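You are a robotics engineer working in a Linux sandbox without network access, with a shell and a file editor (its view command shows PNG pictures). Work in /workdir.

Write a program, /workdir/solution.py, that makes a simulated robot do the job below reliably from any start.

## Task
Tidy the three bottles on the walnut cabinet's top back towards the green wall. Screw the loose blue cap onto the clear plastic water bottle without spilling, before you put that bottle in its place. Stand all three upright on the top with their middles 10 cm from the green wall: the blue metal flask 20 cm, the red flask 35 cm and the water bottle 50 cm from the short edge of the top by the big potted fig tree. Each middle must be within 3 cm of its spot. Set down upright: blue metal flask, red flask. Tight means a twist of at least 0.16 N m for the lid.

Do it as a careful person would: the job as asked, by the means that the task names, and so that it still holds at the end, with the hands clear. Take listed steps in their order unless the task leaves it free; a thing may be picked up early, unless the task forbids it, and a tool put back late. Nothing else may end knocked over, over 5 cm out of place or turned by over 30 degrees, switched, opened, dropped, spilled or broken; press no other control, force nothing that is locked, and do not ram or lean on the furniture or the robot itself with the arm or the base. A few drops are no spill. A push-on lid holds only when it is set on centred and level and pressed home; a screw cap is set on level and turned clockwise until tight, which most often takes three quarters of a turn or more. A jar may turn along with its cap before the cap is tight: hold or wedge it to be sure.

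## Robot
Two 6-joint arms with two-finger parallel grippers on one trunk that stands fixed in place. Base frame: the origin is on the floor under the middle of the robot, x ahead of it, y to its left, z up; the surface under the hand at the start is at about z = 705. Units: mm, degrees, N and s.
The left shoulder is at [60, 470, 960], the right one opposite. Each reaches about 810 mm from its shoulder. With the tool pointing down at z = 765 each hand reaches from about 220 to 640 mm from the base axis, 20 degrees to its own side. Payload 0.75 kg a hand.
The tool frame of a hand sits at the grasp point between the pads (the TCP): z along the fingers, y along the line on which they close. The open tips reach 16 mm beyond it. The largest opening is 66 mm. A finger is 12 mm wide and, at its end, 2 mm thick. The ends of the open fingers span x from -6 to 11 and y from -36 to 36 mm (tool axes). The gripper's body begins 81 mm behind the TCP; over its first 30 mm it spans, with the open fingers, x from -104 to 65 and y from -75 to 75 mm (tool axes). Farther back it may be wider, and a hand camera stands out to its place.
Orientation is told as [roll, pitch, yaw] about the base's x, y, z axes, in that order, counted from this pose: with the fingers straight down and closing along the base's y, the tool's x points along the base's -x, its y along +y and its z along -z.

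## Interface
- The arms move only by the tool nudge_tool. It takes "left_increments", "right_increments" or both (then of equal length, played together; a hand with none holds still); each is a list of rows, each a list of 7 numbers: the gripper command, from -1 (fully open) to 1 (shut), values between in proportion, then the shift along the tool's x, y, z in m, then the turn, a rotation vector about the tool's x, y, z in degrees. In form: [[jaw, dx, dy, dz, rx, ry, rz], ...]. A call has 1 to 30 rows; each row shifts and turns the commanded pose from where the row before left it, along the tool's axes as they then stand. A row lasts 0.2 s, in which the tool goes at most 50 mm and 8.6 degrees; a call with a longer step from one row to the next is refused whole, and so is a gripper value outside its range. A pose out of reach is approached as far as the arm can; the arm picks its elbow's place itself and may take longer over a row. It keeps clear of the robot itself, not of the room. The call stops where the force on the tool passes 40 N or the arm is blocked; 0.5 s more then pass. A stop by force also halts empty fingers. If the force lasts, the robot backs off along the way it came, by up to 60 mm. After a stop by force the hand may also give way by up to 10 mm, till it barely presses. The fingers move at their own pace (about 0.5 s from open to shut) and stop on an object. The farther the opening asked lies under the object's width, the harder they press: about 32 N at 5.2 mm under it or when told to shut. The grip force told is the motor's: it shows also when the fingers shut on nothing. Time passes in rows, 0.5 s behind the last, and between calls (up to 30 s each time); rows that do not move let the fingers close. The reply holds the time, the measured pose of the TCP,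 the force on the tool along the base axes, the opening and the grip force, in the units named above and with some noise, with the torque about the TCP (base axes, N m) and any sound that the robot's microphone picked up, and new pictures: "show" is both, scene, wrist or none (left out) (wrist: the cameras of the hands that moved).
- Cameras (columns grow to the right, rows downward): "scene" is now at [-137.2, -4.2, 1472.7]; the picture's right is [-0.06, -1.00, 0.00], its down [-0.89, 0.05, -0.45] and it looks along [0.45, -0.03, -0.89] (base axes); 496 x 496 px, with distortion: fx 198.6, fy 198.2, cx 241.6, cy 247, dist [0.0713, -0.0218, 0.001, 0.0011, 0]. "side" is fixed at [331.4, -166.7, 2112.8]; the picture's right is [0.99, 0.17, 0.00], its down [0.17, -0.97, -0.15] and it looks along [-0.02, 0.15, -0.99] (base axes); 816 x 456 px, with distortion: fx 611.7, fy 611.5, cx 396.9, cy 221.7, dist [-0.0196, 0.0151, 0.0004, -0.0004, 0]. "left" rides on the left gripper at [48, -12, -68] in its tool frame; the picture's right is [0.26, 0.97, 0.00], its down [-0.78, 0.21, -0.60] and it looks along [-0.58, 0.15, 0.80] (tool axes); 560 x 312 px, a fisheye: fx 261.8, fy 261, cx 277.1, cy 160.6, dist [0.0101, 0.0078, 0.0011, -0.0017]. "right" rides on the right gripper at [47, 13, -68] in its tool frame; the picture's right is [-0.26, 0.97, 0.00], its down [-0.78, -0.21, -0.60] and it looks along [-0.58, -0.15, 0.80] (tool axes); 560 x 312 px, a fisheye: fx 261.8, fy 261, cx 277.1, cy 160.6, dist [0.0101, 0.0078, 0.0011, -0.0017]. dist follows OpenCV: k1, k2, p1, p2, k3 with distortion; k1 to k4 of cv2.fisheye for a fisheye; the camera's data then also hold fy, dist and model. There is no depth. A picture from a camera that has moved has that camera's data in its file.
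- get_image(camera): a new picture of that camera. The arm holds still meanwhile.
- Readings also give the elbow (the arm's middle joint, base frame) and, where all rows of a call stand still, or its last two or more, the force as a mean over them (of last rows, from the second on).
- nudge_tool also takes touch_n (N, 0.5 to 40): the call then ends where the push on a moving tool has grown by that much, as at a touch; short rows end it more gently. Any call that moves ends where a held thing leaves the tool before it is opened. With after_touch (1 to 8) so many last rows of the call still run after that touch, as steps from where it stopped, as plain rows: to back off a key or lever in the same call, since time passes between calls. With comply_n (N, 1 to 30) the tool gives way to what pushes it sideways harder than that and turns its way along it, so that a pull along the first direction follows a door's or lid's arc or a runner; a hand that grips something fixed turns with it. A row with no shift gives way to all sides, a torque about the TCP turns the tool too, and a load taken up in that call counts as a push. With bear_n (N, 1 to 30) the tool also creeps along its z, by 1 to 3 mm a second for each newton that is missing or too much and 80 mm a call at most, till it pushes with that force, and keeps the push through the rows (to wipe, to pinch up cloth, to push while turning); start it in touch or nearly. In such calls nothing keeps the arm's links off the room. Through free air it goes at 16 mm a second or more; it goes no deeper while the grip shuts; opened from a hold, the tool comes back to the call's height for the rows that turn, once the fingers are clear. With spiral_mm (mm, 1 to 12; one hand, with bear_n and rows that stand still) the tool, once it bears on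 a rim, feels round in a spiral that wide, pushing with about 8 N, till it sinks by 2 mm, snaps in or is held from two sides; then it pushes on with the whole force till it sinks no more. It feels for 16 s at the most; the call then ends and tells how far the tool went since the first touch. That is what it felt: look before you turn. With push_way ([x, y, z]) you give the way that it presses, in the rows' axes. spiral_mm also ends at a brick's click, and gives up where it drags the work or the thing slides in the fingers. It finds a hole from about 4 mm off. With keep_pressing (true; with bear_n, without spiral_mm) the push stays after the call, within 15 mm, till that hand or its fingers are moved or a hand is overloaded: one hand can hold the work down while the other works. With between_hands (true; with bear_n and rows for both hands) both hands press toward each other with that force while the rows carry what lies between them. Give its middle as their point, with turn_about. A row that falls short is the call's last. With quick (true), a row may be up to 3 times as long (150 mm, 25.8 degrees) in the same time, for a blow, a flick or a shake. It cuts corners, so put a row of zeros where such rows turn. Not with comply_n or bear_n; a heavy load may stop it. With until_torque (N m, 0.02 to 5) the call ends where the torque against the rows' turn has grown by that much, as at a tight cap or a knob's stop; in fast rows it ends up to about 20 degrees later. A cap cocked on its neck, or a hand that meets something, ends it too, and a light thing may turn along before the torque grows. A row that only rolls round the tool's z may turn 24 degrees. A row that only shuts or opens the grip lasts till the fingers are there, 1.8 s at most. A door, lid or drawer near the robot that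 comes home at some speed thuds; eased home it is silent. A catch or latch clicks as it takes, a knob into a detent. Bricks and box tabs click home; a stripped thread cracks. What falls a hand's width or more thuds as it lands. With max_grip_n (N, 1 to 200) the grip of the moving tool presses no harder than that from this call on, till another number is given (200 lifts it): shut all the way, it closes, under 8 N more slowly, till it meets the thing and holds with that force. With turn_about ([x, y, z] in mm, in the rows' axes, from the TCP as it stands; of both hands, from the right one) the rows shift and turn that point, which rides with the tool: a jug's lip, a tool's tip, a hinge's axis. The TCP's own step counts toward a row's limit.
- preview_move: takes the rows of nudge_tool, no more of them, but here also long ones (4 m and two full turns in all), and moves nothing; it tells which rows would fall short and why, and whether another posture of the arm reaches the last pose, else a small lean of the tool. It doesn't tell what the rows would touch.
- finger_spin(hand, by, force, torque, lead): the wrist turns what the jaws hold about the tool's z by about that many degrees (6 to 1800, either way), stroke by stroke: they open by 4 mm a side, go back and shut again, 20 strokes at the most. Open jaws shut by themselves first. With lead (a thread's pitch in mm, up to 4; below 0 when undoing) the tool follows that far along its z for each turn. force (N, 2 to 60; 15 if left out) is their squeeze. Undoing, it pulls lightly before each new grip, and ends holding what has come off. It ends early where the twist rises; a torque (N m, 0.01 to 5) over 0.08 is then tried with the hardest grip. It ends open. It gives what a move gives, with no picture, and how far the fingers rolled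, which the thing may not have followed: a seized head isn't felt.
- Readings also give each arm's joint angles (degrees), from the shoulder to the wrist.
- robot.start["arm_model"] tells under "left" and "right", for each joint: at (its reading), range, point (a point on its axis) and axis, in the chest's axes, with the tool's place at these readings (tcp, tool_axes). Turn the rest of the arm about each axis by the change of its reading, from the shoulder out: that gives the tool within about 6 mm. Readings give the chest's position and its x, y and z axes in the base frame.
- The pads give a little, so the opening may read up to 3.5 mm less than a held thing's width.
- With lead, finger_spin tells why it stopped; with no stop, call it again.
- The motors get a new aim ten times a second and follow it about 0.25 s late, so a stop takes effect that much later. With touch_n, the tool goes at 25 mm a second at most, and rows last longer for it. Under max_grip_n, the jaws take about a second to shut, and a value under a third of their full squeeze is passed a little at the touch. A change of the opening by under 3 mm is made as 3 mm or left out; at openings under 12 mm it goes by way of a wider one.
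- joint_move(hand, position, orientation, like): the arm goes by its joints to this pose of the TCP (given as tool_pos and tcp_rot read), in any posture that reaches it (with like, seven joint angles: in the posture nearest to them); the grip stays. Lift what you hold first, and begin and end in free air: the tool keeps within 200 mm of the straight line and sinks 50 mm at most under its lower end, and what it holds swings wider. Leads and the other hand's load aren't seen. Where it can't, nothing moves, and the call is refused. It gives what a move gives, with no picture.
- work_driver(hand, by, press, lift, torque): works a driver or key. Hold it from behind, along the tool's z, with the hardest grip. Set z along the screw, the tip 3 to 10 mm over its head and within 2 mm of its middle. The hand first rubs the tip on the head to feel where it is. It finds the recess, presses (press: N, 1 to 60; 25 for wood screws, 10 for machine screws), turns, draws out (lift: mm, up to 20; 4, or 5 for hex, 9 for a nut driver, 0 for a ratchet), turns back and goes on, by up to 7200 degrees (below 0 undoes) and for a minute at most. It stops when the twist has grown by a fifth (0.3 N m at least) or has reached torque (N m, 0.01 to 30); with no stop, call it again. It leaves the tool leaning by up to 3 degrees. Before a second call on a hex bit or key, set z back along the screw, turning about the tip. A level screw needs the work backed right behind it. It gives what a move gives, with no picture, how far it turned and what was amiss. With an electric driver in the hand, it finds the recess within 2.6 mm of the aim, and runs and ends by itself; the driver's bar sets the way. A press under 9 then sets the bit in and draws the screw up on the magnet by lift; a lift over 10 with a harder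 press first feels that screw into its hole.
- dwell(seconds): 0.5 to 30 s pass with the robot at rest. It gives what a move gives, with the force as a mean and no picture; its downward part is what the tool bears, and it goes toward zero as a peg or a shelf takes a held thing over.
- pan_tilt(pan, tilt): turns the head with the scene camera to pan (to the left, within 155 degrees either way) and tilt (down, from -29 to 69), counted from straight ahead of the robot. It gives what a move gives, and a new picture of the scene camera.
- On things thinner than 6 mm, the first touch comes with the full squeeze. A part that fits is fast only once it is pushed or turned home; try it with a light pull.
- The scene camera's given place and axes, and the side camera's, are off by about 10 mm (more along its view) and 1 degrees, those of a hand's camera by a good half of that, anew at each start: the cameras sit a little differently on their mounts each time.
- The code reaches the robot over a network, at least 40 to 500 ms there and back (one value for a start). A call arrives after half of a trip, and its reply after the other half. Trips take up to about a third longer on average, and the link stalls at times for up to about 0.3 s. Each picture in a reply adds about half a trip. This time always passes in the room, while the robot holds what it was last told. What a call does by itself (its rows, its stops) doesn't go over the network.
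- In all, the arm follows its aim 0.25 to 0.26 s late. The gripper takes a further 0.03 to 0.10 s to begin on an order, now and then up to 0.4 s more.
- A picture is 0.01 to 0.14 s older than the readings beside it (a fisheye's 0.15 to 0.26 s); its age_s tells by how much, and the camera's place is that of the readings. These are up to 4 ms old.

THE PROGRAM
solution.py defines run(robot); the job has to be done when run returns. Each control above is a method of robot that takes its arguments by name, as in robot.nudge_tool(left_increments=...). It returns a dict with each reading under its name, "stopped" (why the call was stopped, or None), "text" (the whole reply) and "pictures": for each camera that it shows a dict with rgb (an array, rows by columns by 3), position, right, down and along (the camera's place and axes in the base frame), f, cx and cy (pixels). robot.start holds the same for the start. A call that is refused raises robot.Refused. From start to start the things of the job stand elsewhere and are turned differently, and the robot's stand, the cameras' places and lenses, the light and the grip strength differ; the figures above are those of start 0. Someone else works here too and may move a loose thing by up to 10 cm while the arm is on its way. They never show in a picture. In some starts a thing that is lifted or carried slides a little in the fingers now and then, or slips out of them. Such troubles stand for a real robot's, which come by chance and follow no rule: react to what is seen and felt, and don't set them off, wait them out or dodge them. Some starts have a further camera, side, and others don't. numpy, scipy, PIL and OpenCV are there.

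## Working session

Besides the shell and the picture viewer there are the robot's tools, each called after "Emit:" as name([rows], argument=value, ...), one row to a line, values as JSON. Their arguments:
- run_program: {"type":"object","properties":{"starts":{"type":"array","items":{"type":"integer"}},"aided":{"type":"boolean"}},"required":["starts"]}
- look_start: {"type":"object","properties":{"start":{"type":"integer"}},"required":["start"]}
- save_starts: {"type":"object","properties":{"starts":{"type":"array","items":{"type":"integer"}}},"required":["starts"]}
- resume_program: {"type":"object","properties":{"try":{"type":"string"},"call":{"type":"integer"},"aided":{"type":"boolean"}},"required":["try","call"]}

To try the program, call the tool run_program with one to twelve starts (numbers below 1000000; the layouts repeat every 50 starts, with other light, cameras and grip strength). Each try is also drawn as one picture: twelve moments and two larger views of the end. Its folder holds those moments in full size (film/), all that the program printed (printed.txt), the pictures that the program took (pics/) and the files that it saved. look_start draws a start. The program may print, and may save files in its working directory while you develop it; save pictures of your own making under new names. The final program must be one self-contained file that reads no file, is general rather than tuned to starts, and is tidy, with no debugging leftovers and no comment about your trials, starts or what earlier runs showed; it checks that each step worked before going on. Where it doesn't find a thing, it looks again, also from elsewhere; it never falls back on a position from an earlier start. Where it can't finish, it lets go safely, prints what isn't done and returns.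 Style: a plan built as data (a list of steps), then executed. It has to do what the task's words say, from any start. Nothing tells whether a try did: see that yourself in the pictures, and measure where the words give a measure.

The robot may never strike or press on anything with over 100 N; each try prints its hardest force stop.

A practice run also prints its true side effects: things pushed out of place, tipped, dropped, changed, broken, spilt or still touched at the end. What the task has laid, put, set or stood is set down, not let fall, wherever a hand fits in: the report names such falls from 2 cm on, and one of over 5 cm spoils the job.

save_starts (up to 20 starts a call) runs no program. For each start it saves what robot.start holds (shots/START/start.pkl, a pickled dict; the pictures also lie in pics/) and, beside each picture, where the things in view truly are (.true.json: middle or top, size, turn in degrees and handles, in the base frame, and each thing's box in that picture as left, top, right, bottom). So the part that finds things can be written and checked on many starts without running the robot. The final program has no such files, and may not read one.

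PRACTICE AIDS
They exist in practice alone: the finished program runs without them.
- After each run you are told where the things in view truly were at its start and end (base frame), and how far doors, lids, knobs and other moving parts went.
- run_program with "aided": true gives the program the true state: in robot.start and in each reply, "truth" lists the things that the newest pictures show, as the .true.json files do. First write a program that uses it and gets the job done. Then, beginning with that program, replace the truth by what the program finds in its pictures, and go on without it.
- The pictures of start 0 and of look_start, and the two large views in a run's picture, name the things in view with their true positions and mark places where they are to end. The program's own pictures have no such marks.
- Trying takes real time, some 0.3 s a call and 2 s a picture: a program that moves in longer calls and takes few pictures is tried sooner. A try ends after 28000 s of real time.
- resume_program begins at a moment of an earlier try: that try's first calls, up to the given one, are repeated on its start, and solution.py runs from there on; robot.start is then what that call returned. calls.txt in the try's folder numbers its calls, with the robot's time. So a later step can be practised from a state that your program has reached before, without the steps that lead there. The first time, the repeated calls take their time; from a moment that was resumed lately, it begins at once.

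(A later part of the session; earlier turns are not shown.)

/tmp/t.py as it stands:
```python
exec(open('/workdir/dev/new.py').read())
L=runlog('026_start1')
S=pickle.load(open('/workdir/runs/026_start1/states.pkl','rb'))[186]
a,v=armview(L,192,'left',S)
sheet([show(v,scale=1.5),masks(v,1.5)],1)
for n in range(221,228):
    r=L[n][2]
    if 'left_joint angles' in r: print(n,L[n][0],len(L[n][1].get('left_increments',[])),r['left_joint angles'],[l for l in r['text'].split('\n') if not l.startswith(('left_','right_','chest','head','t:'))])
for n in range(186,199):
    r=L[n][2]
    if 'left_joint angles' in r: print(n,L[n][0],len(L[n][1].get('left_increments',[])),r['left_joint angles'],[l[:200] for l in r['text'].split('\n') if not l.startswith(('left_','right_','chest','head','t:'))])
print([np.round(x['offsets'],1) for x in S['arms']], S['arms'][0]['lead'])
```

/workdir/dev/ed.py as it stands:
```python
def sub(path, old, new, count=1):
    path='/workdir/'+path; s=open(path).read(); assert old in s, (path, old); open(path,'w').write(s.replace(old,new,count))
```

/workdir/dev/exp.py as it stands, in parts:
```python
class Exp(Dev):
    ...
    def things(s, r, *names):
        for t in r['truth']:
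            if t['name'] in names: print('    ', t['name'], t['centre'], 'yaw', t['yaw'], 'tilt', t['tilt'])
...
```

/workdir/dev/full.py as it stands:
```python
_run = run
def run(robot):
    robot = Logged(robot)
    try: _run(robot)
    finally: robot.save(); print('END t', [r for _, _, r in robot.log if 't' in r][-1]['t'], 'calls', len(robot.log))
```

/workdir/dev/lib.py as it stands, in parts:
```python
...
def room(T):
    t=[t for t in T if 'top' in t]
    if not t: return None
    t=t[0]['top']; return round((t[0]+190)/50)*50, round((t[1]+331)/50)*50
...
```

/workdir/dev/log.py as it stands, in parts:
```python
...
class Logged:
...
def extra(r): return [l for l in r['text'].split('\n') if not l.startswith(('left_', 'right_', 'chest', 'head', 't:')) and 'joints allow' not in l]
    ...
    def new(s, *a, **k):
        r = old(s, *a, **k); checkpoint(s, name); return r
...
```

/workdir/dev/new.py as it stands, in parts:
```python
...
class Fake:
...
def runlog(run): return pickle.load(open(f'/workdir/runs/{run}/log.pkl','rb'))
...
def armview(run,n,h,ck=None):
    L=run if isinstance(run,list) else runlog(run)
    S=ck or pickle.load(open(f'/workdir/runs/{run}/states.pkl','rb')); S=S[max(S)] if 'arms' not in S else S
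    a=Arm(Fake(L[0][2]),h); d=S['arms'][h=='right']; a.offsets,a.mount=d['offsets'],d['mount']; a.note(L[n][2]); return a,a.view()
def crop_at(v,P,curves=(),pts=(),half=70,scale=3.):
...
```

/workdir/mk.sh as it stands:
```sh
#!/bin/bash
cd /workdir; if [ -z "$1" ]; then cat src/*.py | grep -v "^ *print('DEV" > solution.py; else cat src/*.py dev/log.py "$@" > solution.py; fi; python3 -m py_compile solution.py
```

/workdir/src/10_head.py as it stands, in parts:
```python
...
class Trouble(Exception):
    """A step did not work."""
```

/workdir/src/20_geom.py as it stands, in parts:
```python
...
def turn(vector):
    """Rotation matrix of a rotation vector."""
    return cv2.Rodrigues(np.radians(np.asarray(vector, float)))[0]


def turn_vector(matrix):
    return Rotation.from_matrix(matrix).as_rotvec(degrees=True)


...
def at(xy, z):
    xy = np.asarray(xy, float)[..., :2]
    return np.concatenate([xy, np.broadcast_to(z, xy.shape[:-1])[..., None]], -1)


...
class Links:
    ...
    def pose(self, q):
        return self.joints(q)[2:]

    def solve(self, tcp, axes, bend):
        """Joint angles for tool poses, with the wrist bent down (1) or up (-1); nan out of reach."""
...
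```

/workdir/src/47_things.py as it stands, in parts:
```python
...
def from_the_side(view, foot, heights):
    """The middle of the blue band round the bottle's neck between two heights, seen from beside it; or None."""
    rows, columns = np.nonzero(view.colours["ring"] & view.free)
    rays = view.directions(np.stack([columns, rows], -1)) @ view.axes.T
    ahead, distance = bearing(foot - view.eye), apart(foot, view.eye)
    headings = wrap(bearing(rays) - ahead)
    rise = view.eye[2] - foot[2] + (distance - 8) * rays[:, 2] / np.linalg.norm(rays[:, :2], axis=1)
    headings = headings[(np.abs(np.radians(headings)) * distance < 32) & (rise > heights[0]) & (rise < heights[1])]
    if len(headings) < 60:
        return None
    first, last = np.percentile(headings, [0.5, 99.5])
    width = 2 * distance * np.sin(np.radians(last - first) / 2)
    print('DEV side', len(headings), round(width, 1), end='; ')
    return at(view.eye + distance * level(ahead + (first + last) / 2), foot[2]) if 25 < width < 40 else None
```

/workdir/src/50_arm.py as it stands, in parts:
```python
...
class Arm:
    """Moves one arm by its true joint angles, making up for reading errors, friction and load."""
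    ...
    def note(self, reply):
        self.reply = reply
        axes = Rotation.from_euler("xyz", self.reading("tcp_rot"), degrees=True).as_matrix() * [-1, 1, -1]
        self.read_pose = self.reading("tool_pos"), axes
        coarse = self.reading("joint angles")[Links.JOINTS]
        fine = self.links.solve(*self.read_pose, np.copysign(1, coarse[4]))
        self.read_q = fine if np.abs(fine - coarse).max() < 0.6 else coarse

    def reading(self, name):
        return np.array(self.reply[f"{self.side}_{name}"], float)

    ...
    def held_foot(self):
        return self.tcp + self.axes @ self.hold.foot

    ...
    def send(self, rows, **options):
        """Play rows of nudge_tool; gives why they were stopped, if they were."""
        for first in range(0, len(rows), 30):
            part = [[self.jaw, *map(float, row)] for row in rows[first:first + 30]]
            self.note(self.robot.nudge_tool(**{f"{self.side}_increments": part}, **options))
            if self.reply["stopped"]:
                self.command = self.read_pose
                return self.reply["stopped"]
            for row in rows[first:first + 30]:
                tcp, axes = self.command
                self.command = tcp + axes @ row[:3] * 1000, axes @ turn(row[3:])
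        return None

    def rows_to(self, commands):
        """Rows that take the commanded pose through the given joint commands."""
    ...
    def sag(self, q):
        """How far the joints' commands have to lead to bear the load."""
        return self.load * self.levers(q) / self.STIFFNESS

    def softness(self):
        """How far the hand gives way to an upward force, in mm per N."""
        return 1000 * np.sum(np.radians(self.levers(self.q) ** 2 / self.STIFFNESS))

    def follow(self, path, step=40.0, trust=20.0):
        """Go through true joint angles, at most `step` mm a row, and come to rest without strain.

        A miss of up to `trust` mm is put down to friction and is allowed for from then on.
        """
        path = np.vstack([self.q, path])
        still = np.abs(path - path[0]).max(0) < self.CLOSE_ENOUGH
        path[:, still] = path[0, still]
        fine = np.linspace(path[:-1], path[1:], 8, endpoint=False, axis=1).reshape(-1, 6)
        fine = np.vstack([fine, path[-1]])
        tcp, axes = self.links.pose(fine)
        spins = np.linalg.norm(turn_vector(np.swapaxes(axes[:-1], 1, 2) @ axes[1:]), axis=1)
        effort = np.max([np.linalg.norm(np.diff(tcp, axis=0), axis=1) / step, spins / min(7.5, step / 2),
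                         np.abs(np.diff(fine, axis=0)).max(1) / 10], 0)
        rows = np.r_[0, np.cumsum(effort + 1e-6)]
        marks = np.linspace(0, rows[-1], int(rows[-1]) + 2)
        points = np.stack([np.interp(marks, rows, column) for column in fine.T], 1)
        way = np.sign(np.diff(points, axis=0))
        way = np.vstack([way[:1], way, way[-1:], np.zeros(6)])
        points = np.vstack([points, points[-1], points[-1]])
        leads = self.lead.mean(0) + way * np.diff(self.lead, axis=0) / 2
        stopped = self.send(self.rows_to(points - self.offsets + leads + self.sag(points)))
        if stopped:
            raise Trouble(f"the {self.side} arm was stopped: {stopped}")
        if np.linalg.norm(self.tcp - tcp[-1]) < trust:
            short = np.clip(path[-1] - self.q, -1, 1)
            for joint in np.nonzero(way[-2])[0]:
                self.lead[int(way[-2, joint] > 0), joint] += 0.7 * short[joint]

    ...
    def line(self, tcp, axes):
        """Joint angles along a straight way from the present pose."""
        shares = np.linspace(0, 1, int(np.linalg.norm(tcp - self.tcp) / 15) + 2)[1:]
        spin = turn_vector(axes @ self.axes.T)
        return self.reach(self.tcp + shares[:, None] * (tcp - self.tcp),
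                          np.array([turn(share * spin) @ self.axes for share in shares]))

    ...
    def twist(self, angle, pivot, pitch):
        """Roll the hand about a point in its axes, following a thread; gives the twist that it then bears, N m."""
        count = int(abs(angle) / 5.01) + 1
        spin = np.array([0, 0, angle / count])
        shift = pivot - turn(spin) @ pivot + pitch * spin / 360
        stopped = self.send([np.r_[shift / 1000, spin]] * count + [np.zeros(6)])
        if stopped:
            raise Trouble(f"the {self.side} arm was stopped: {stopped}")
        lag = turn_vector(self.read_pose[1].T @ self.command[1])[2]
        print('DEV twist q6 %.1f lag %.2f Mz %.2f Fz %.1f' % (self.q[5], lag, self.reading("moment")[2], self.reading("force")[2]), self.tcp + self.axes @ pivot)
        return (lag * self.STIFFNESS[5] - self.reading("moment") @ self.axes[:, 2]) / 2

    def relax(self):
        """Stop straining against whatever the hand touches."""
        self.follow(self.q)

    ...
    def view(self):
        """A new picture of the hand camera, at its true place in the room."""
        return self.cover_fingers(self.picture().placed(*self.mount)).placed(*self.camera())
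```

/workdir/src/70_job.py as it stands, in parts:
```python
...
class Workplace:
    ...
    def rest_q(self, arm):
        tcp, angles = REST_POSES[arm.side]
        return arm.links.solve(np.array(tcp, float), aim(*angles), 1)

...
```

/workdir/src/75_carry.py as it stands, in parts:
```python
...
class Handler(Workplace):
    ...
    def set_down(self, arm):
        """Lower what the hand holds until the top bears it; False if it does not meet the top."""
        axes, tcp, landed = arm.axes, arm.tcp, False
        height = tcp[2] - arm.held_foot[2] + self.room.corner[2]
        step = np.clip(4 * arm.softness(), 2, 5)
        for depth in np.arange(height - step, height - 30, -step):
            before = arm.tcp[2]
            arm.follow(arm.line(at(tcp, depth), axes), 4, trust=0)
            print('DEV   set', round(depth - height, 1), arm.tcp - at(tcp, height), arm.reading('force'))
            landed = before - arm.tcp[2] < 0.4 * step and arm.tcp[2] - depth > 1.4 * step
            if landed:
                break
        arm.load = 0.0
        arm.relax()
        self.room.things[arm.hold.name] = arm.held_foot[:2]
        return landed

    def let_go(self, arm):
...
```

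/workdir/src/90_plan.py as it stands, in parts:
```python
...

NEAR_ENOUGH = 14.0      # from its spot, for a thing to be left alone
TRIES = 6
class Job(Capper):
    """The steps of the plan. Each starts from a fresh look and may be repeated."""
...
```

View /tmp/m.png

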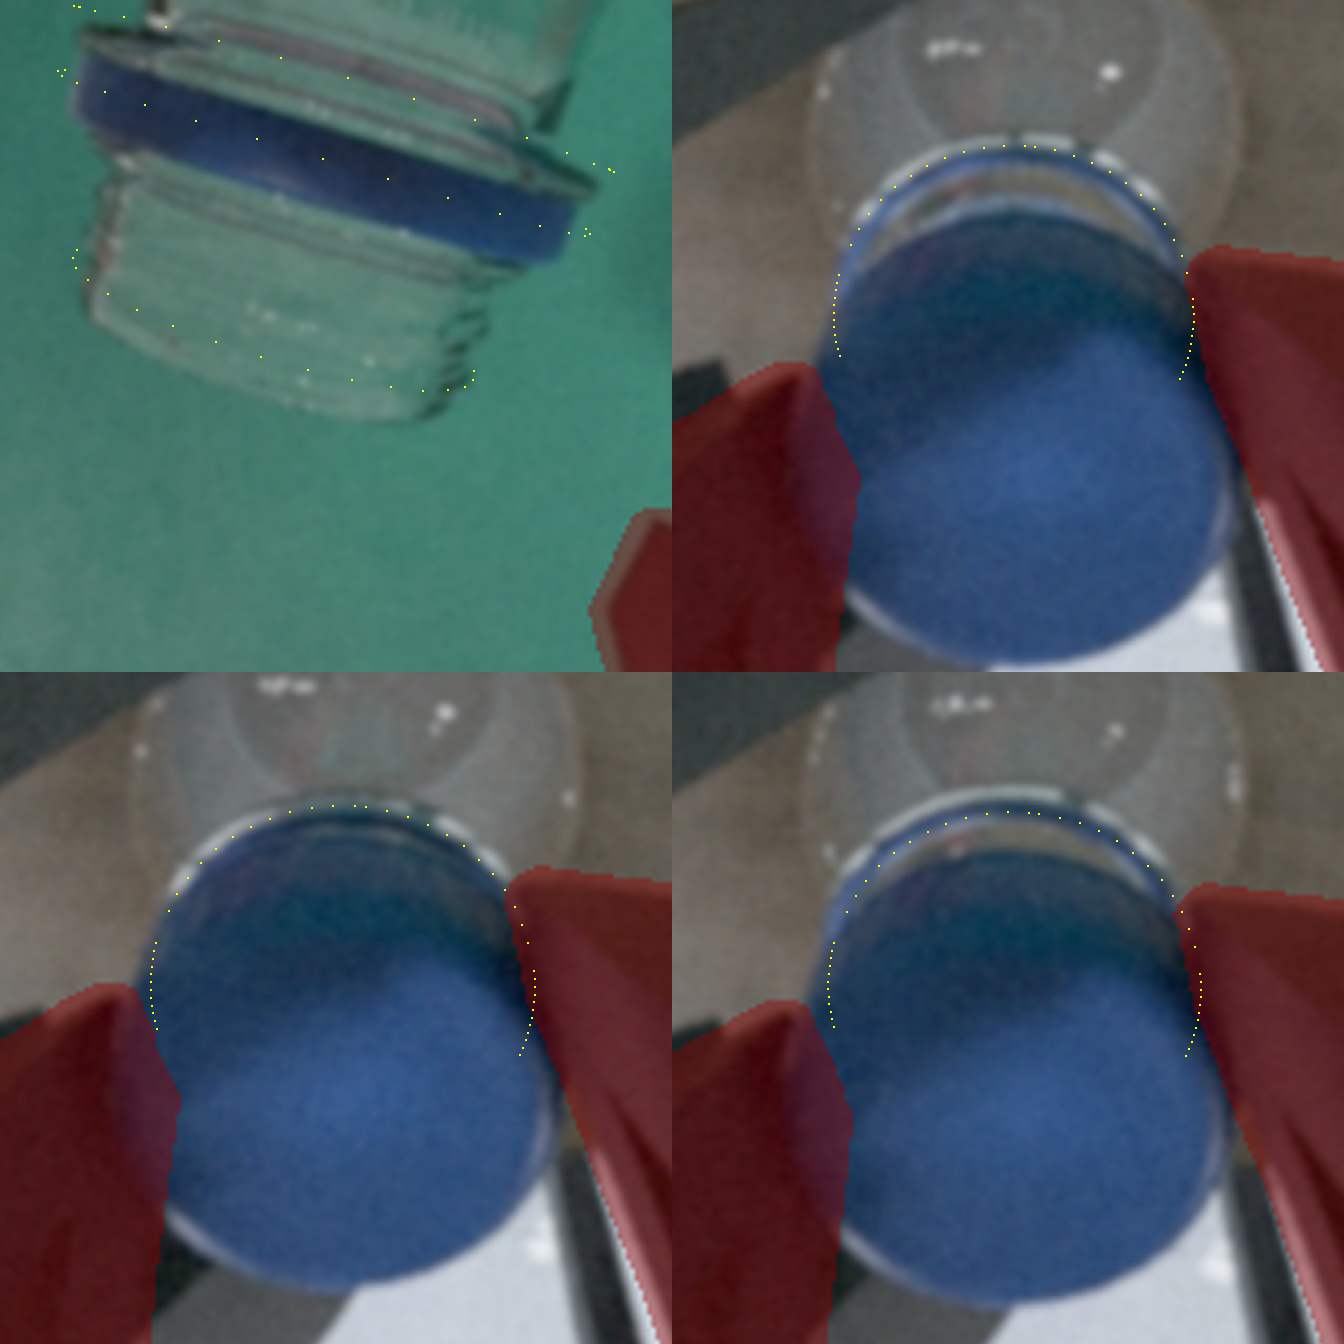

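```bash
cd /workdir && sed -i 's/a.note(L\[n\]\[2\]); return a,a.view()/a.note(L[n][2]); a.send=lambda *x,**k: None; return a,a.view()/' dev/new.py && python3 /tmp/t.py; sed -n '30,62p' runs/026_start24/printed.txt | cut -c1-200
```

```text
221 nudge_tool 1 [3.1, -38.4, 0.0, 117.6, 6.9, 96.4, -52.1] ["left joints allow a turn about the tool's z of: [120.0, -220.0]"]
222 nudge_tool 0 [3.1, -38.4, 0.0, 117.6, 6.9, 96.4, -52.1] ["right joints allow a turn about the tool's z of: [230.0, -110.0]"]
223 nudge_tool 4 [3.1, -38.3, 0.0, 117.6, 6.9, 96.4, -52.1] ["left joints allow a turn about the tool's z of: [120.0, -220.0]"]
224 nudge_tool 24 [59.6, -15.6, 0.0, 115.3, -9.7, 1.0, 9.4] ["left hand out of reach, approached as far as the arm can: row 14 (row 14: the arm can't take that pose from this posture; short by 17.0 mm and 5.0 degrees)", "left joints allow a turn about the tool's z of: [300.0, -230.0]"]
225 nudge_tool 23 [-18.0, -30.3, 0.0, 67.2, 10.8, 125.3, -59.6] ['left hand out of reach, approached as far as the arm can: row 19 (row 19: joint 5 at its end (1 is at the shoulder); short by 11.0 mm and 2.0 degrees)', "left joints allow a turn about the tool's z of: [110.0, -230.0]"]
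226 nudge_tool 13 [-19.1, -30.1, 0.0, 66.5, 11.4, 125.9, -60.3] ['left hand out of reach, approached as far as the arm can: row 1 (row 1: joint 5 at its end (1 is at the shoulder); short by 43.0 mm and 3.0 degrees)', "left joints allow a turn about the tool's z of: [110.0, -230.0]"]
227 nudge_tool 13 [-19.1, -30.1, 0.0, 66.2, 11.5, 125.9, -60.2] ['left hand out of reach, approached as far as the arm can: row 1 (row 1: joint 5 at its end (1 is at the shoulder); short by 43.0 mm and 3.0 degrees)', "left joints allow a turn about the tool's z of: [110.0, -230.0]"]
186 nudge_tool 0 [3.0, -37.6, 0.0, 117.5, 6.9, 96.4, -52.3] ["right joints allow a turn about the tool's z of: [230.0, -110.0]"]
187 nudge_tool 4 [3.0, -37.6, 0.0, 117.5, 6.9, 96.4, -52.3] ["left joints allow a turn about the tool's z of: [120.0, -220.0]"]
188 nudge_tool 24 [60.0, 21.1, 0.0, 108.8, -12.3, -35.0, 12.2] ["left joints allow a turn about the tool's z of: [180.0, -160.0]"]
190 nudge_tool 1 [60.0, 21.1, 0.0, 108.8, -12.4, -34.8, 12.2] ["left joints allow a turn about the tool's z of: [180.0, -160.0]"]
191 nudge_tool 9 [59.8, 31.8, 0.0, 110.2, -9.8, -46.6, 8.3] ["left joints allow a turn about the tool's z of: [180.0, -160.0]"]
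192 nudge_tool 1 [59.8, 31.8, 0.0, 110.2, -9.8, -46.6, 8.3] ["left joints allow a turn about the tool's z of: [180.0, -160.0]"]
193 nudge_tool 7 [59.9, 28.7, 0.0, 110.2, -10.4, -43.4, 9.2] ["left joints allow a turn about the tool's z of: [180.0, -160.0]"]
194 nudge_tool 6 [59.7, 21.1, 0.0, 108.9, -11.2, -34.8, 10.3] ["left joints allow a turn about the tool's z of: [180.0, -160.0]"]
195 nudge_tool 24 [3.2, -37.8, 0.0, 118.0, 7.1, 95.8, -52.3] ["left joints allow a turn about the tool's z of: [120.0, -220.0]"]
197 nudge_tool 1 [3.2, -37.8, 0.0, 117.9, 7.1, 95.8, -52.3] ["left joints allow a turn about the tool's z of: [120.0, -220.0]"]
198 nudge_tool 0 [3.2, -37.8, 0.0, 117.9, 7.1, 95.8, -52.3] ["right joints allow a turn about the tool's z of: [230.0, -110.0]"]
[array([-0.7, -0.4,  0.2,  2.3, -2.3, -4.4]), array([-1.2, -0.4,  0.3,  3.5, -2. ,  3.5])] [[-0.4 -1.4 -0.8 -0.4 -0.  -1.2]
 [ 0.4  0.6  0.3  0.6  0.2  1. ]]
DEV plan cap right pitch 75 headings 83 86 gap 24 via [ 282.3 -177.6] to [ 302.6 -277.6]
DEV station [ 417.5 -182.7] -57 ['cap'] 0.01
DEV glance blue flask 0.7 0.7 0; DEV glance red flask 0.97 0.93 4; DEV glance water bottle 0.98 0.93 6; DEV glance cap 1.33 1.33 0; DEV measure cap [1.0] 80 80 [0.24, 0.5, 0.79]; DEV sight #88 cap [30
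DEV measure cap [1.0] 80 80 [0.17, 0.32, 0.45]; DEV sight #91 cap [302.  -80.3 703.8]
DEV   down [301.8 -82.5 738.6] [0.2 1.3 1.1] [ 1.2  1.9 -2. ]
DEV   down [301.8 -82.6 731. ] [ 1.2 -0.5  0.9] [-1.2  0.7 -1.6]
DEV   down [301.8 -82.6 723.5] [ 1.2 -0.2  0.9] [-2.9 -2.3 -0.9]
DEV   down [301.8 -82.6 723.5] [ 0.8 -0.9  0.9] [-3.3 -3.7  0.2]
DEV grip 30.5 [ 0.2 -0.4  1.1]
DEV lifted [-0.8 -1.  -0.6] 30.5
DEV leg [0.5 1.9 0.6] 30.5 [ 0.2 -1.1 -0.5]
DEV leg [0.4 1.5 0.7] 30.5 [-2.1 -3.8 -0.8]
DEV leg [-0.5  1.6  1.9] 30.5 [-1.4 -0.9  1.6]
DEV leg [-1.1  1.1  1.6] 30.5 [-5.9 -3.4  2.2]
DEV leg [-0.9  1.9 -0.3] 30.5 [-3.1 -1.   0. ]
DEV leg [-0.2  0.7  0.4] 30.5 [ 1.7 -0.3 -0.1]
DEV   set -2.0 [-0.3 -0.4 -2.8] [-3.1  0.1  0. ]
DEV   set -4.0 [ 0.2 -0.7 -3.1] [-4.6 -5.8  9.6]
DEV   set -6.0 [ 0.5 -0.7 -3.3] [-8.1 -9.9 16.1]
Trouble: the right arm was stopped: stopped in row 5 (right hand): the force on the tool passed its limit at 44 N (the readings are from after the stop); the commanded pose is now the measured one.
DEV trouble at #109 6 ['attempt', 'cap_bottle', 'make_room', 'move', 'set_down', 'follow']
DEV   set -2.0 [ 1.4 -1.  -3.4] [ 3.1 -0.1 -1.5]
DEV   set -4.0 [ 1.5 -1.2 -3.5] [ 3.1 -1.7  7. ]
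DEV   set -6.0 [ 1.7 -1.3 -3.6] [-3.1 -6.6 19.1]
Trouble: the right arm was stopped: stopped in row 4 (right hand): the force on the tool passed its limit at 45 N (the readings are from after the stop); the commanded pose is now the measured one.
DEV trouble at #113 4 ['attempt', 'free_hands', 'set_down', 'follow']
DEV   set -2.0 [ 1.1 -2.  -3.3] [1.4 2.4 0. ]
DEV   set -4.0 [ 1.2 -2.  -3.3] [-2.3 -2.   9.1]
DEV   set -6.0 [ 1.2 -1.9 -3.4] [-2.1 -2.6  6.8]
Trouble: the right arm was stopped: stopped in row 4 (right hand): the force on the tool passed its limit at 50 N (the readings are from after the stop); the commanded pose is now the measured one.
DEV trouble at #117 4 ['attempt', 'free_hands', 'set_down', 'follow']
DEV   set -2.0 [ 1.5 -1.6 -3. ] [ 5.6  1.7 -1.9]
DEV   set -4.0 [ 1.9 -1.6 -3. ] [-0.9  0.   3.7]
```

View /tmp/m.png

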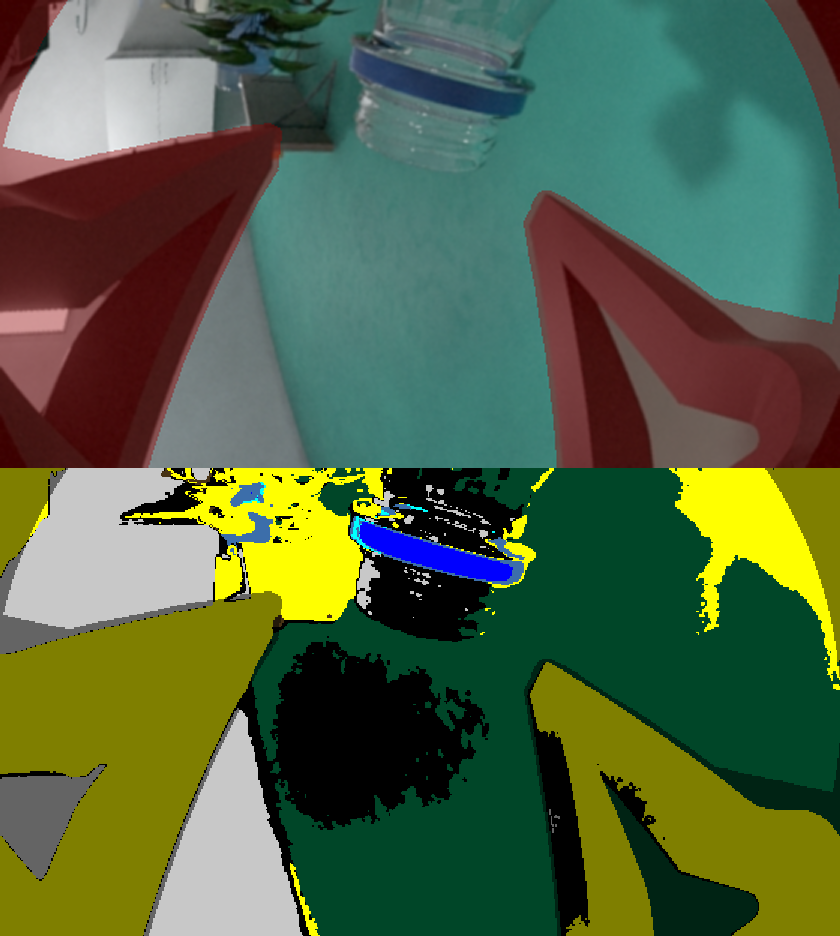

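```bash
cd /workdir && grep -l joint_move dev/*.py; cat > dev/x9.py <<'EOF'
def run(robot):
    w = Job(robot); a = w.left
    def tell(tag): print(tag, a.read_q, 'cmd', a.links.solve(*a.command, np.sign(a.read_q[4])), a.reply['t'], a.reply['stopped'], extra(a.reply))
    def jm(q):
        tcp, axes = a.links.pose(q)
        rpy = Rotation.from_matrix(axes * [-1, 1, -1]).as_euler('xyz', degrees=True)
        a.note(robot.joint_move(hand=a.side, position=tcp.tolist(), orientation=rpy.tolist(), like=np.insert(q, 2, 0).tolist()))
        a.command = tcp, axes
    def probe():
        q = a.q.copy()
        for d in (1, -1):
            a.follow(q + d * 4, trust=0); print('   err', np.round(a.q - q - d * 4, 2).tolist())
    a.follow(w.rest_q(a), trust=0)
    up, down = np.array([60, -15, 115, 0, 14, 0.]), np.array([60, -15, 115, 0, -14, 0.])
    a.follow(up, trust=0); tell('up'); probe(); a.follow(up, trust=0)
    for k in range(2):
        jm(down); tell('jm down'); a.send([np.zeros(6)] * 2); tell('still'); probe(); a.follow(down, trust=0)
        jm(up); tell('jm up'); a.send([np.zeros(6)] * 2); tell('still'); probe(); a.follow(up, trust=0)
    jm(a.read_q); tell('jm same'); probe()
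    a.follow(up + [0, 0, 0, 0, 60, 0], trust=0); tell('before reach')
    a.send([np.r_[0, 0, 0, 0, 8, 0]] * 25); tell('out of reach'); a.command = a.read_pose; a.follow(up + [0, 0, 0, 0, 60, 0], trust=0); tell('back')
EOF
./mk.sh dev/x9.py
```

```text
dev/e1.py
dev/e5.py
```

Emit:
run_program(starts=[1], aided=true)

```text
start 1: the program ran to its end; ended at 64 s after 31 calls; force stops 0; side effects: none; picture: runs/027_start1/film.png
truly, at the start (base frame, mm): vacuum flask middle [295.0, 269.0, 806.0], turned -97.0 degrees; narrow walnut top top [410.0, 69.0, 705.0], turned -90.0 degrees; vacuum flask middle [262.0, 71.0, 806.0], turned 54.0 degrees; water bottle middle [379.0, -59.0, 811.0], turned 108.0 degrees; flask cap middle [262.0, 71.0, 906.0], turned 54.0 degrees; flask cap middle [295.0, 269.0, 906.0], turned -97.0 degrees; lid middle [333.0, -180.0, 711.0], turned -90.0 degrees
truly, at the end (base frame, mm): vacuum flask middle [295.0, 269.0, 806.0], turned -97.0 degrees; narrow walnut top top [410.0, 69.0, 705.0], turned -90.0 degrees; vacuum flask middle [262.0, 71.0, 806.0], turned 54.0 degrees; water bottle middle [379.0, -59.0, 811.0], turned 108.0 degrees; flask cap middle [295.0, 269.0, 906.0], turned -97.0 degrees; flask cap middle [262.0, 71.0, 906.0], turned 54.0 degrees; lid middle [333.0, -180.0, 711.0], turned -90.0 degrees
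up [ 59.9 -15.3 115.2   0.   14.1  -0. ] cmd [ 60.  -15.3 115.   -0.   14.   -0. ] 7.1 None []
   err [0.15, -0.37, 0.1, -1.94, 0.4, 1.72]
   err [0.01, -0.7, 0.2, -1.2, 0.38, 1.06]
jm down [ 59.9 -15.  115.1  -0.7 -13.1   0.8] cmd [ 60. -15. 115.  -0. -14.  -0.] 15.2 None []
still [ 59.9 -15.  115.1  -1.  -13.1   0.9] cmd [ 60. -15. 115.  -0. -14.  -0.] 16.4 None []
   err [0.2, 0.7, 0.5, 2.9, 0.2, -2.9]
   err [0.22, 0.29, 0.43, -0.05, 0.48, -0.01]
jm up [ 60.  -14.5 115.4  -0.5  13.7   0.7] cmd [ 60. -15. 115.   0.  14.   0.] 24.1 None []
still [ 60.  -14.5 115.3  -1.1  14.3   0.9] cmd [ 60. -15. 115.   0.  14.   0.] 25.3 None []
   err [0.17, 0.38, 0.65, -0.31, 0.12, 0.4]
   err [-0.28, 0.04, 0.69, 2.21, 0.26, -2.24]
jm down [ 60.  -14.8 115.8   0.6 -13.6  -0.9] cmd [ 60. -15. 115.  -0. -14.  -0.] 33.1 None []
still [ 60.  -14.8 115.8   0.8 -13.6  -0.9] cmd [ 60. -15. 115.  -0. -14.  -0.] 34.3 None []
   err [0.21, 0.27, 0.88, 1.64, 0.12, -1.58]
   err [-0.01, 0.46, 0.64, 0.67, -0.14, -0.62]
jm up [ 59.9 -14.6 115.6   0.3  13.7  -0.1] cmd [ 60. -15. 115.   0.  14.   0.] 42.1 None []
still [ 59.9 -14.6 115.5  -0.4  14.1   0.4] cmd [ 60. -15. 115.   0.  14.   0.] 43.3 None []
   err [-0.2, 0.69, 0.32, 0.51, 0.2, -0.54]
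   err [-0.33, 0.45, 0.32, 2.34, 0.38, -2.48]
jm same [ 59.9 -14.6 115.5  -0.3  14.4   0.5] cmd [ 59.9 -14.6 115.5  -0.4  14.4   0.5] 50.5 None []
   err [0.32, 0.53, 0.48, -1.48, 0.34, 1.8]
   err [0.09, 0.23, 0.71, -0.64, 0.01, 0.55]
before reach [ 60.1 -14.4 115.4  -0.1  74.1   0.1] cmd [ 60.  -15.3 115.    0.   74.   -0. ] 58.5 None []
out of reach [ 60.1  20.7  85.5  -0.3 125.2  -0.1] cmd [  60.    46.8  135.3 -180.   168.4 -180. ] 60.9 None ['left hand out of reach, approached as far as the arm can: row 8 (row 8: joint 5 at its end (1 is at the shoulder); short by 1.0 mm and 7.0 degrees)']
back [ 59.5 -14.6 114.6   0.3  74.1  -0.2] cmd [ 60.  -15.3 115.    0.   74.   -0.1] 63.9 None []
```

```bash
cd /workdir; cut -c1-330 runs/027_start1/printed.txt | head -14
```

```text
up [ 59.9 -15.3 115.2   0.   14.1  -0. ] cmd [ 60.  -15.3 115.   -0.   14.   -0. ] 7.1 None []
   err [0.15, -0.37, 0.1, -1.94, 0.4, 1.72]
   err [0.01, -0.7, 0.2, -1.2, 0.38, 1.06]
jm down [ 59.9 -15.  115.1  -0.7 -13.1   0.8] cmd [ 60. -15. 115.  -0. -14.  -0.] 15.2 None []
still [ 59.9 -15.  115.1  -1.  -13.1   0.9] cmd [ 60. -15. 115.  -0. -14.  -0.] 16.4 None []
   err [0.2, 0.7, 0.5, 2.9, 0.2, -2.9]
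   err [0.22, 0.29, 0.43, -0.05, 0.48, -0.01]
jm up [ 60.  -14.5 115.4  -0.5  13.7   0.7] cmd [ 60. -15. 115.   0.  14.   0.] 24.1 None []
still [ 60.  -14.5 115.3  -1.1  14.3   0.9] cmd [ 60. -15. 115.   0.  14.   0.] 25.3 None []
   err [0.17, 0.38, 0.65, -0.31, 0.12, 0.4]
   err [-0.28, 0.04, 0.69, 2.21, 0.26, -2.24]
jm down [ 60.  -14.8 115.8   0.6 -13.6  -0.9] cmd [ 60. -15. 115.  -0. -14.  -0.] 33.1 None []
still [ 60.  -14.8 115.8   0.8 -13.6  -0.9] cmd [ 60. -15. 115.  -0. -14.  -0.] 34.3 None []
   err [0.21, 0.27, 0.88, 1.64, 0.12, -1.58]
```

```bash
cd /workdir && cat > /tmp/t.py <<'EOF'
exec(open('/workdir/dev/new.py').read())
np.set_printoptions(precision=1,suppress=True,linewidth=200)
L=runlog('026_start1'); a=Arm(Fake(L[0][2]),'left'); tcp,axes=a.read_pose; prev=1
for n,(name,k,r) in enumerate(L):
    if n>224: break
    if 'left_increments' not in k: continue
    Q=[]
    for row in k['left_increments']:
        row=np.array(row[1:]); tcp,axes=tcp+axes@row[:3]*1000,axes@turn(row[3:])
        qs=[a.links.solve(tcp,axes,b) for b in (1,-1)]; Q.append(min(qs,key=lambda q:abs(q[3])))
    Q=np.array(Q); s=np.nonzero(Q[:-1,4]*Q[1:,4]<0)[0]
    if len(s) and np.abs(Q[:,4]).min()<10: print(n,'row',s[0]+2,' | '.join(str(q[3:]) for q in Q[s[0]-1:s[0]+3]),'reach' in r['text'])
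EOF
python3 /tmp/t.py
```

```text
188 row 14 [-0.4 10.8  1. ] | [ 0.1  3.5 -0.1] | [ 0.1 -3.8 -0.1] | [  0.1 -11.1  -0.1] False
195 row 10 [  0.4 -10.9  -0.6] | [ 0.  -3.6  0.1] | [0.  3.6 0.1] | [ 0.  10.8  0.1] False
200 row 14 [-0.4 10.4  0.9] | [0.  3.2 0.1] | [ 0.  -4.1  0.1] | [  0.  -11.4   0.1] False
207 row 10 [  0.4 -11.   -0.4] | [ 0.1 -3.7  0.1] | [0.1 3.5 0.1] | [ 0.1 10.7  0.1] False
212 row 14 [-0.2 10.5  0.5] | [0.1 3.2 0.1] | [ 0.1 -4.1  0.1] | [  0.1 -11.3   0.1] False
219 row 10 [  0.  -10.6  -0.1] | [-0.1 -3.3  0.1] | [-0.1  3.9  0.1] | [-0.1 11.2  0.1] False
224 row 14 [-0.2 10.3  0.4] | [-0.1  3.1  0.1] | [-0.1 -4.2  0.1] | [ -0.1 -11.5   0.1] True
```

```bash
cd /workdir && cat > dev/x9.py <<'EOF'
def run(robot):
    w = Job(robot); a = w.left; rng = np.random.default_rng(0)
    a.follow(w.rest_q(a), trust=0); a.follow(np.array([60, -15, 115, 0, 14, 0.]), trust=0)
    def rows_of(Q):
        rows, (tcp, axes) = [], a.command
        for t, x in zip(*a.links.pose(Q)):
            rows.append(np.r_[axes.T @ (t - tcp) / 1000, turn_vector(axes.T @ x)]); tcp, axes = t, x
        return rows
    for tag, seq, opt in (('sym', [14, 10.5, 3.5, -3.5, -10.5, -14], {}), ('off', [14, 10.3, 3.1, -4.2, -11.5, -14], {}), ('asym', [14, 10.4, 6.3, -2.0, -10, -14], {}),
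                     ('zero', [14, 8, 0, -8, -14], {}), ('quick', [14, 6, 6, -18, -18, -14], dict(quick=True))):
        bad = 0
        for k in range(30):
            Q = np.array([[60, -15.3, 115, 0, s, 0] for s in seq]); Q[1:, [3, 5]] += rng.normal(0, 0.25, 2) ; Q[1:, :3] += rng.normal(0, 0.3, 3) * np.linspace(0, 1, len(Q) - 1)[:, None]
            rows = rows_of(Q)
            try: r = robot.preview_move(left_increments=[[-1, *map(float, x)] for x in rows], **opt)
            except Exception as e: r = robot.preview_move(left_increments=[[-1, *map(float, x)] for x in rows])
            if k == 0: print(r['text'][:300])
            bad += 'short by' in r['text']
        print(tag, 'preview bad', bad)
    for tag, seq, opt in (('off', [14, 10.3, 3.1, -4.2, -11.5, -14], {}), ('asym', [14, 10.4, 6.3, -2.0, -10, -14], {}), ('quick', [14, 6, 6, -18, -18, -14], dict(quick=True))):
        out = []
        for k in range(12):
            sign = np.sign(a.read_q[4]); Q = np.array([[60, -15.3, 115, 0, sign * s, 0] for s in seq]); Q[1:, [3, 5]] += rng.normal(0, 0.25, 2)
            a.send(rows_of(Q), **opt); short = 'short by' in a.reply['text']; out.append((int(short), round(a.read_q[3], 1), a.reply['stopped']))
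            if short: a.command = a.read_pose; a.follow(np.array([60, -15, 115, 0, 14 * np.sign(a.read_q[4]), 0.]), trust=0)
        print(tag, ' '.join('%d/%.1f/%s' % o for o in out))
EOF
./mk.sh dev/x9.py
```

```text
(no output)
```

Emit:
run_program(starts=[1], aided=true)

```text
start 1: the program ran to its end; ended at 129 s after 188 calls; force stops 0; side effects: none; picture: runs/028_start1/film.png
truly, at the start (base frame, mm): vacuum flask middle [295.0, 269.0, 806.0], turned -97.0 degrees; narrow walnut top top [410.0, 69.0, 705.0], turned -90.0 degrees; vacuum flask middle [262.0, 71.0, 806.0], turned 54.0 degrees; water bottle middle [379.0, -59.0, 811.0], turned 108.0 degrees; flask cap middle [262.0, 71.0, 906.0], turned 54.0 degrees; flask cap middle [295.0, 269.0, 906.0], turned -97.0 degrees; lid middle [333.0, -180.0, 711.0], turned -90.0 degrees
truly, at the end (base frame, mm): vacuum flask middle [295.0, 269.0, 806.0], turned -97.0 degrees; narrow walnut top top [410.0, 69.0, 705.0], turned -90.0 degrees; vacuum flask middle [262.0, 71.0, 806.0], turned 54.0 degrees; water bottle middle [379.0, -59.0, 811.0], turned 108.0 degrees; flask cap middle [262.0, 71.0, 906.0], turned 54.0 degrees; flask cap middle [295.0, 269.0, 906.0], turned -97.0 degrees; lid middle [333.0, -180.0, 711.0], turned -90.0 degrees
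every row is in reach
sym preview bad 0
every row is in reach
off preview bad 0
every row is in reach
asym preview bad 0
every row is in reach
zero preview bad 0
every row is in reach
quick preview bad 0
off 0/1.0/None 0/-0.7/None 0/1.4/None 0/1.6/None 0/-0.7/None 0/-2.8/None 0/1.1/None 0/-1.0/None 0/1.4/None 0/-2.2/None 0/1.9/None 0/-1.3/None
asym 0/1.0/None 0/-1.1/None 0/0.5/None 0/-2.0/None 0/-0.3/None 0/1.2/None 0/1.2/None 0/-2.9/None 0/0.1/None 0/-1.5/None 0/-0.1/None 0/0.5/None
quick 0/1.9/None 0/-2.1/None 0/0.9/None 0/-0.0/None 0/1.1/None 0/-1.8/None 0/1.1/None 0/0.4/None 0/0.3/None 0/-1.6/None 0/-1.4/None 0/1.5/None
```

```bash
cd /workdir && python3 - <<'EOF'
exec(open('/workdir/dev/ed.py').read())
sub('src/50_arm.py','''            if self.reply["stopped"]:
                self.command = self.read_pose
                return self.reply["stopped"]
''','''            if self.reply["stopped"] or "out of reach" in self.reply["text"]:
                self.command = self.read_pose
                raise Trouble(f"the {self.side} arm was stopped: {self.reply['stopped'] or 'out of reach'}")
''')
sub('src/50_arm.py','''        """Play rows of nudge_tool; gives why they were stopped, if they were."""''','''        """Play rows of nudge_tool and keep track of the commanded pose."""''')
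sub('src/50_arm.py','''axes @ turn(row[3:])
        return None
''','''axes @ turn(row[3:])
''')
sub('src/50_arm.py','''        stopped = self.send(self.rows_to(points - self.offsets + leads + self.sag(points)))
        if stopped:
            raise Trouble(f"the {self.side} arm was stopped: {stopped}")
''','''        self.send(self.rows_to(points - self.offsets + leads + self.sag(points)))
''')
sub('src/50_arm.py','''        stopped = self.send([np.r_[shift / 1000, spin]] * count + [np.zeros(6)])
        if stopped:
            raise Trouble(f"the {self.side} arm was stopped: {stopped}")
''','''        self.send([np.r_[shift / 1000, spin]] * count + [np.zeros(6)])
''')
sub('src/47_things.py','''    rows, columns = np.nonzero(view.colours["ring"] & view.free)
''','''    patches = ndimage.label(view.colours["ring"] & view.free)[0]
    rows, columns = np.nonzero(patches)
''')
sub('src/47_things.py','''    headings = headings[(np.abs(np.radians(headings)) * distance < 32) & (rise > heights[0]) & (rise < heights[1])]
    if len(headings) < 60:
        return None
    first, last = np.percentile(headings, [0.5, 99.5])
''','''    near = (np.abs(np.radians(headings)) * distance < 40) & (rise > heights[0]) & (rise < heights[1])
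    if near.sum() < 60:
        return None
    patch = patches[rows, columns]
    headings = headings[near & (patch == np.bincount(patch[near]).argmax())]
    first, last = np.percentile(headings, [0.5, 99.5])
''')
sub('src/75_carry.py','''        axes, tcp, landed = arm.axes, arm.tcp, False
        height = tcp[2] - arm.held_foot[2] + self.room.corner[2]
        step = np.clip(4 * arm.softness(), 2, 5)
        for depth in np.arange(height - step, height - 30, -step):
            before = arm.tcp[2]
            arm.follow(arm.line(at(tcp, depth), axes), 4, trust=0)
            print('DEV   set', round(depth - height, 1), arm.tcp - at(tcp, height), arm.reading('force'))
            landed = before - arm.tcp[2] < 0.4 * step and arm.tcp[2] - depth > 1.4 * step
            if landed:
                break
        arm.load = 0.0
        arm.relax()
        self.room.things[arm.hold.name] = arm.held_foot[:2]
        return landed
''','''        axes, tcp, height, landed = arm.axes, arm.tcp, arm.hold.tcp[2], False
        self.room.things[arm.hold.name] = arm.held_foot[:2]
        step = np.clip(4 * arm.softness(), 2, 5)
        for depth in np.arange(height + 3 - step, height - 30, -step):
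            before = arm.tcp[2]
            arm.follow(arm.line(at(tcp, depth), axes), 4, trust=0)
            print('DEV   set', round(depth - height, 1), arm.tcp - at(tcp, height), arm.reading('force'))
            held_up = before - arm.tcp[2] < 0.4 * step and arm.tcp[2] - depth > 1.3 * step
            landed = held_up or arm.reading("force")[2] > 8
            if landed:
                break
        arm.load = 0.0
        arm.relax()
        return landed
''')
sub('src/90_plan.py','NEAR_ENOUGH = 14.0','NEAR_ENOUGH = 15.0')
open('/tmp/t.py','w').write('''exec(open('/workdir/dev/new.py').read())
for run,n,xy in (('026_start1',192,(344.4,-47.6)),('026_start24',138,(417.5,-182.7)),('026_start16',120,(403.7,-119.3))):
    a,v=armview(run,n,'left'); print(from_the_side(v,at(xy,703.5),(190,208)))
''')
open('dev/rep.py','w').write('''import sys,re,glob
for run in sorted(sum((glob.glob('/workdir/runs/'+p+'*') for p in sys.argv[1:]),[])):
    T=open(run+'/printed.txt').read(); print('==',run.split('/')[-1],re.findall(r'END.*',T), 'pecks',T.count('DEV hover'), re.findall(r'screwed (\\S+) (\\S{4})',T), 'moves',T.count('DEV lifted'))
    for l in T.splitlines():
        if 'Trouble' in l: print('  ',l[l.index('Trouble'):][:170])
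        elif l.startswith(('DEV trouble','Not done')): print('  ',l[:170])
''')
EOF
python3 /tmp/t.py; ./mk.sh dev/full.py
```

```text
DEV side 1999 29.4; [344.5 -47.5 703.5]
DEV side 1829 30.8; [ 421.5 -178.9  703.5]
DEV side 2549 29.6; [ 395.6 -130.2  703.5]
```

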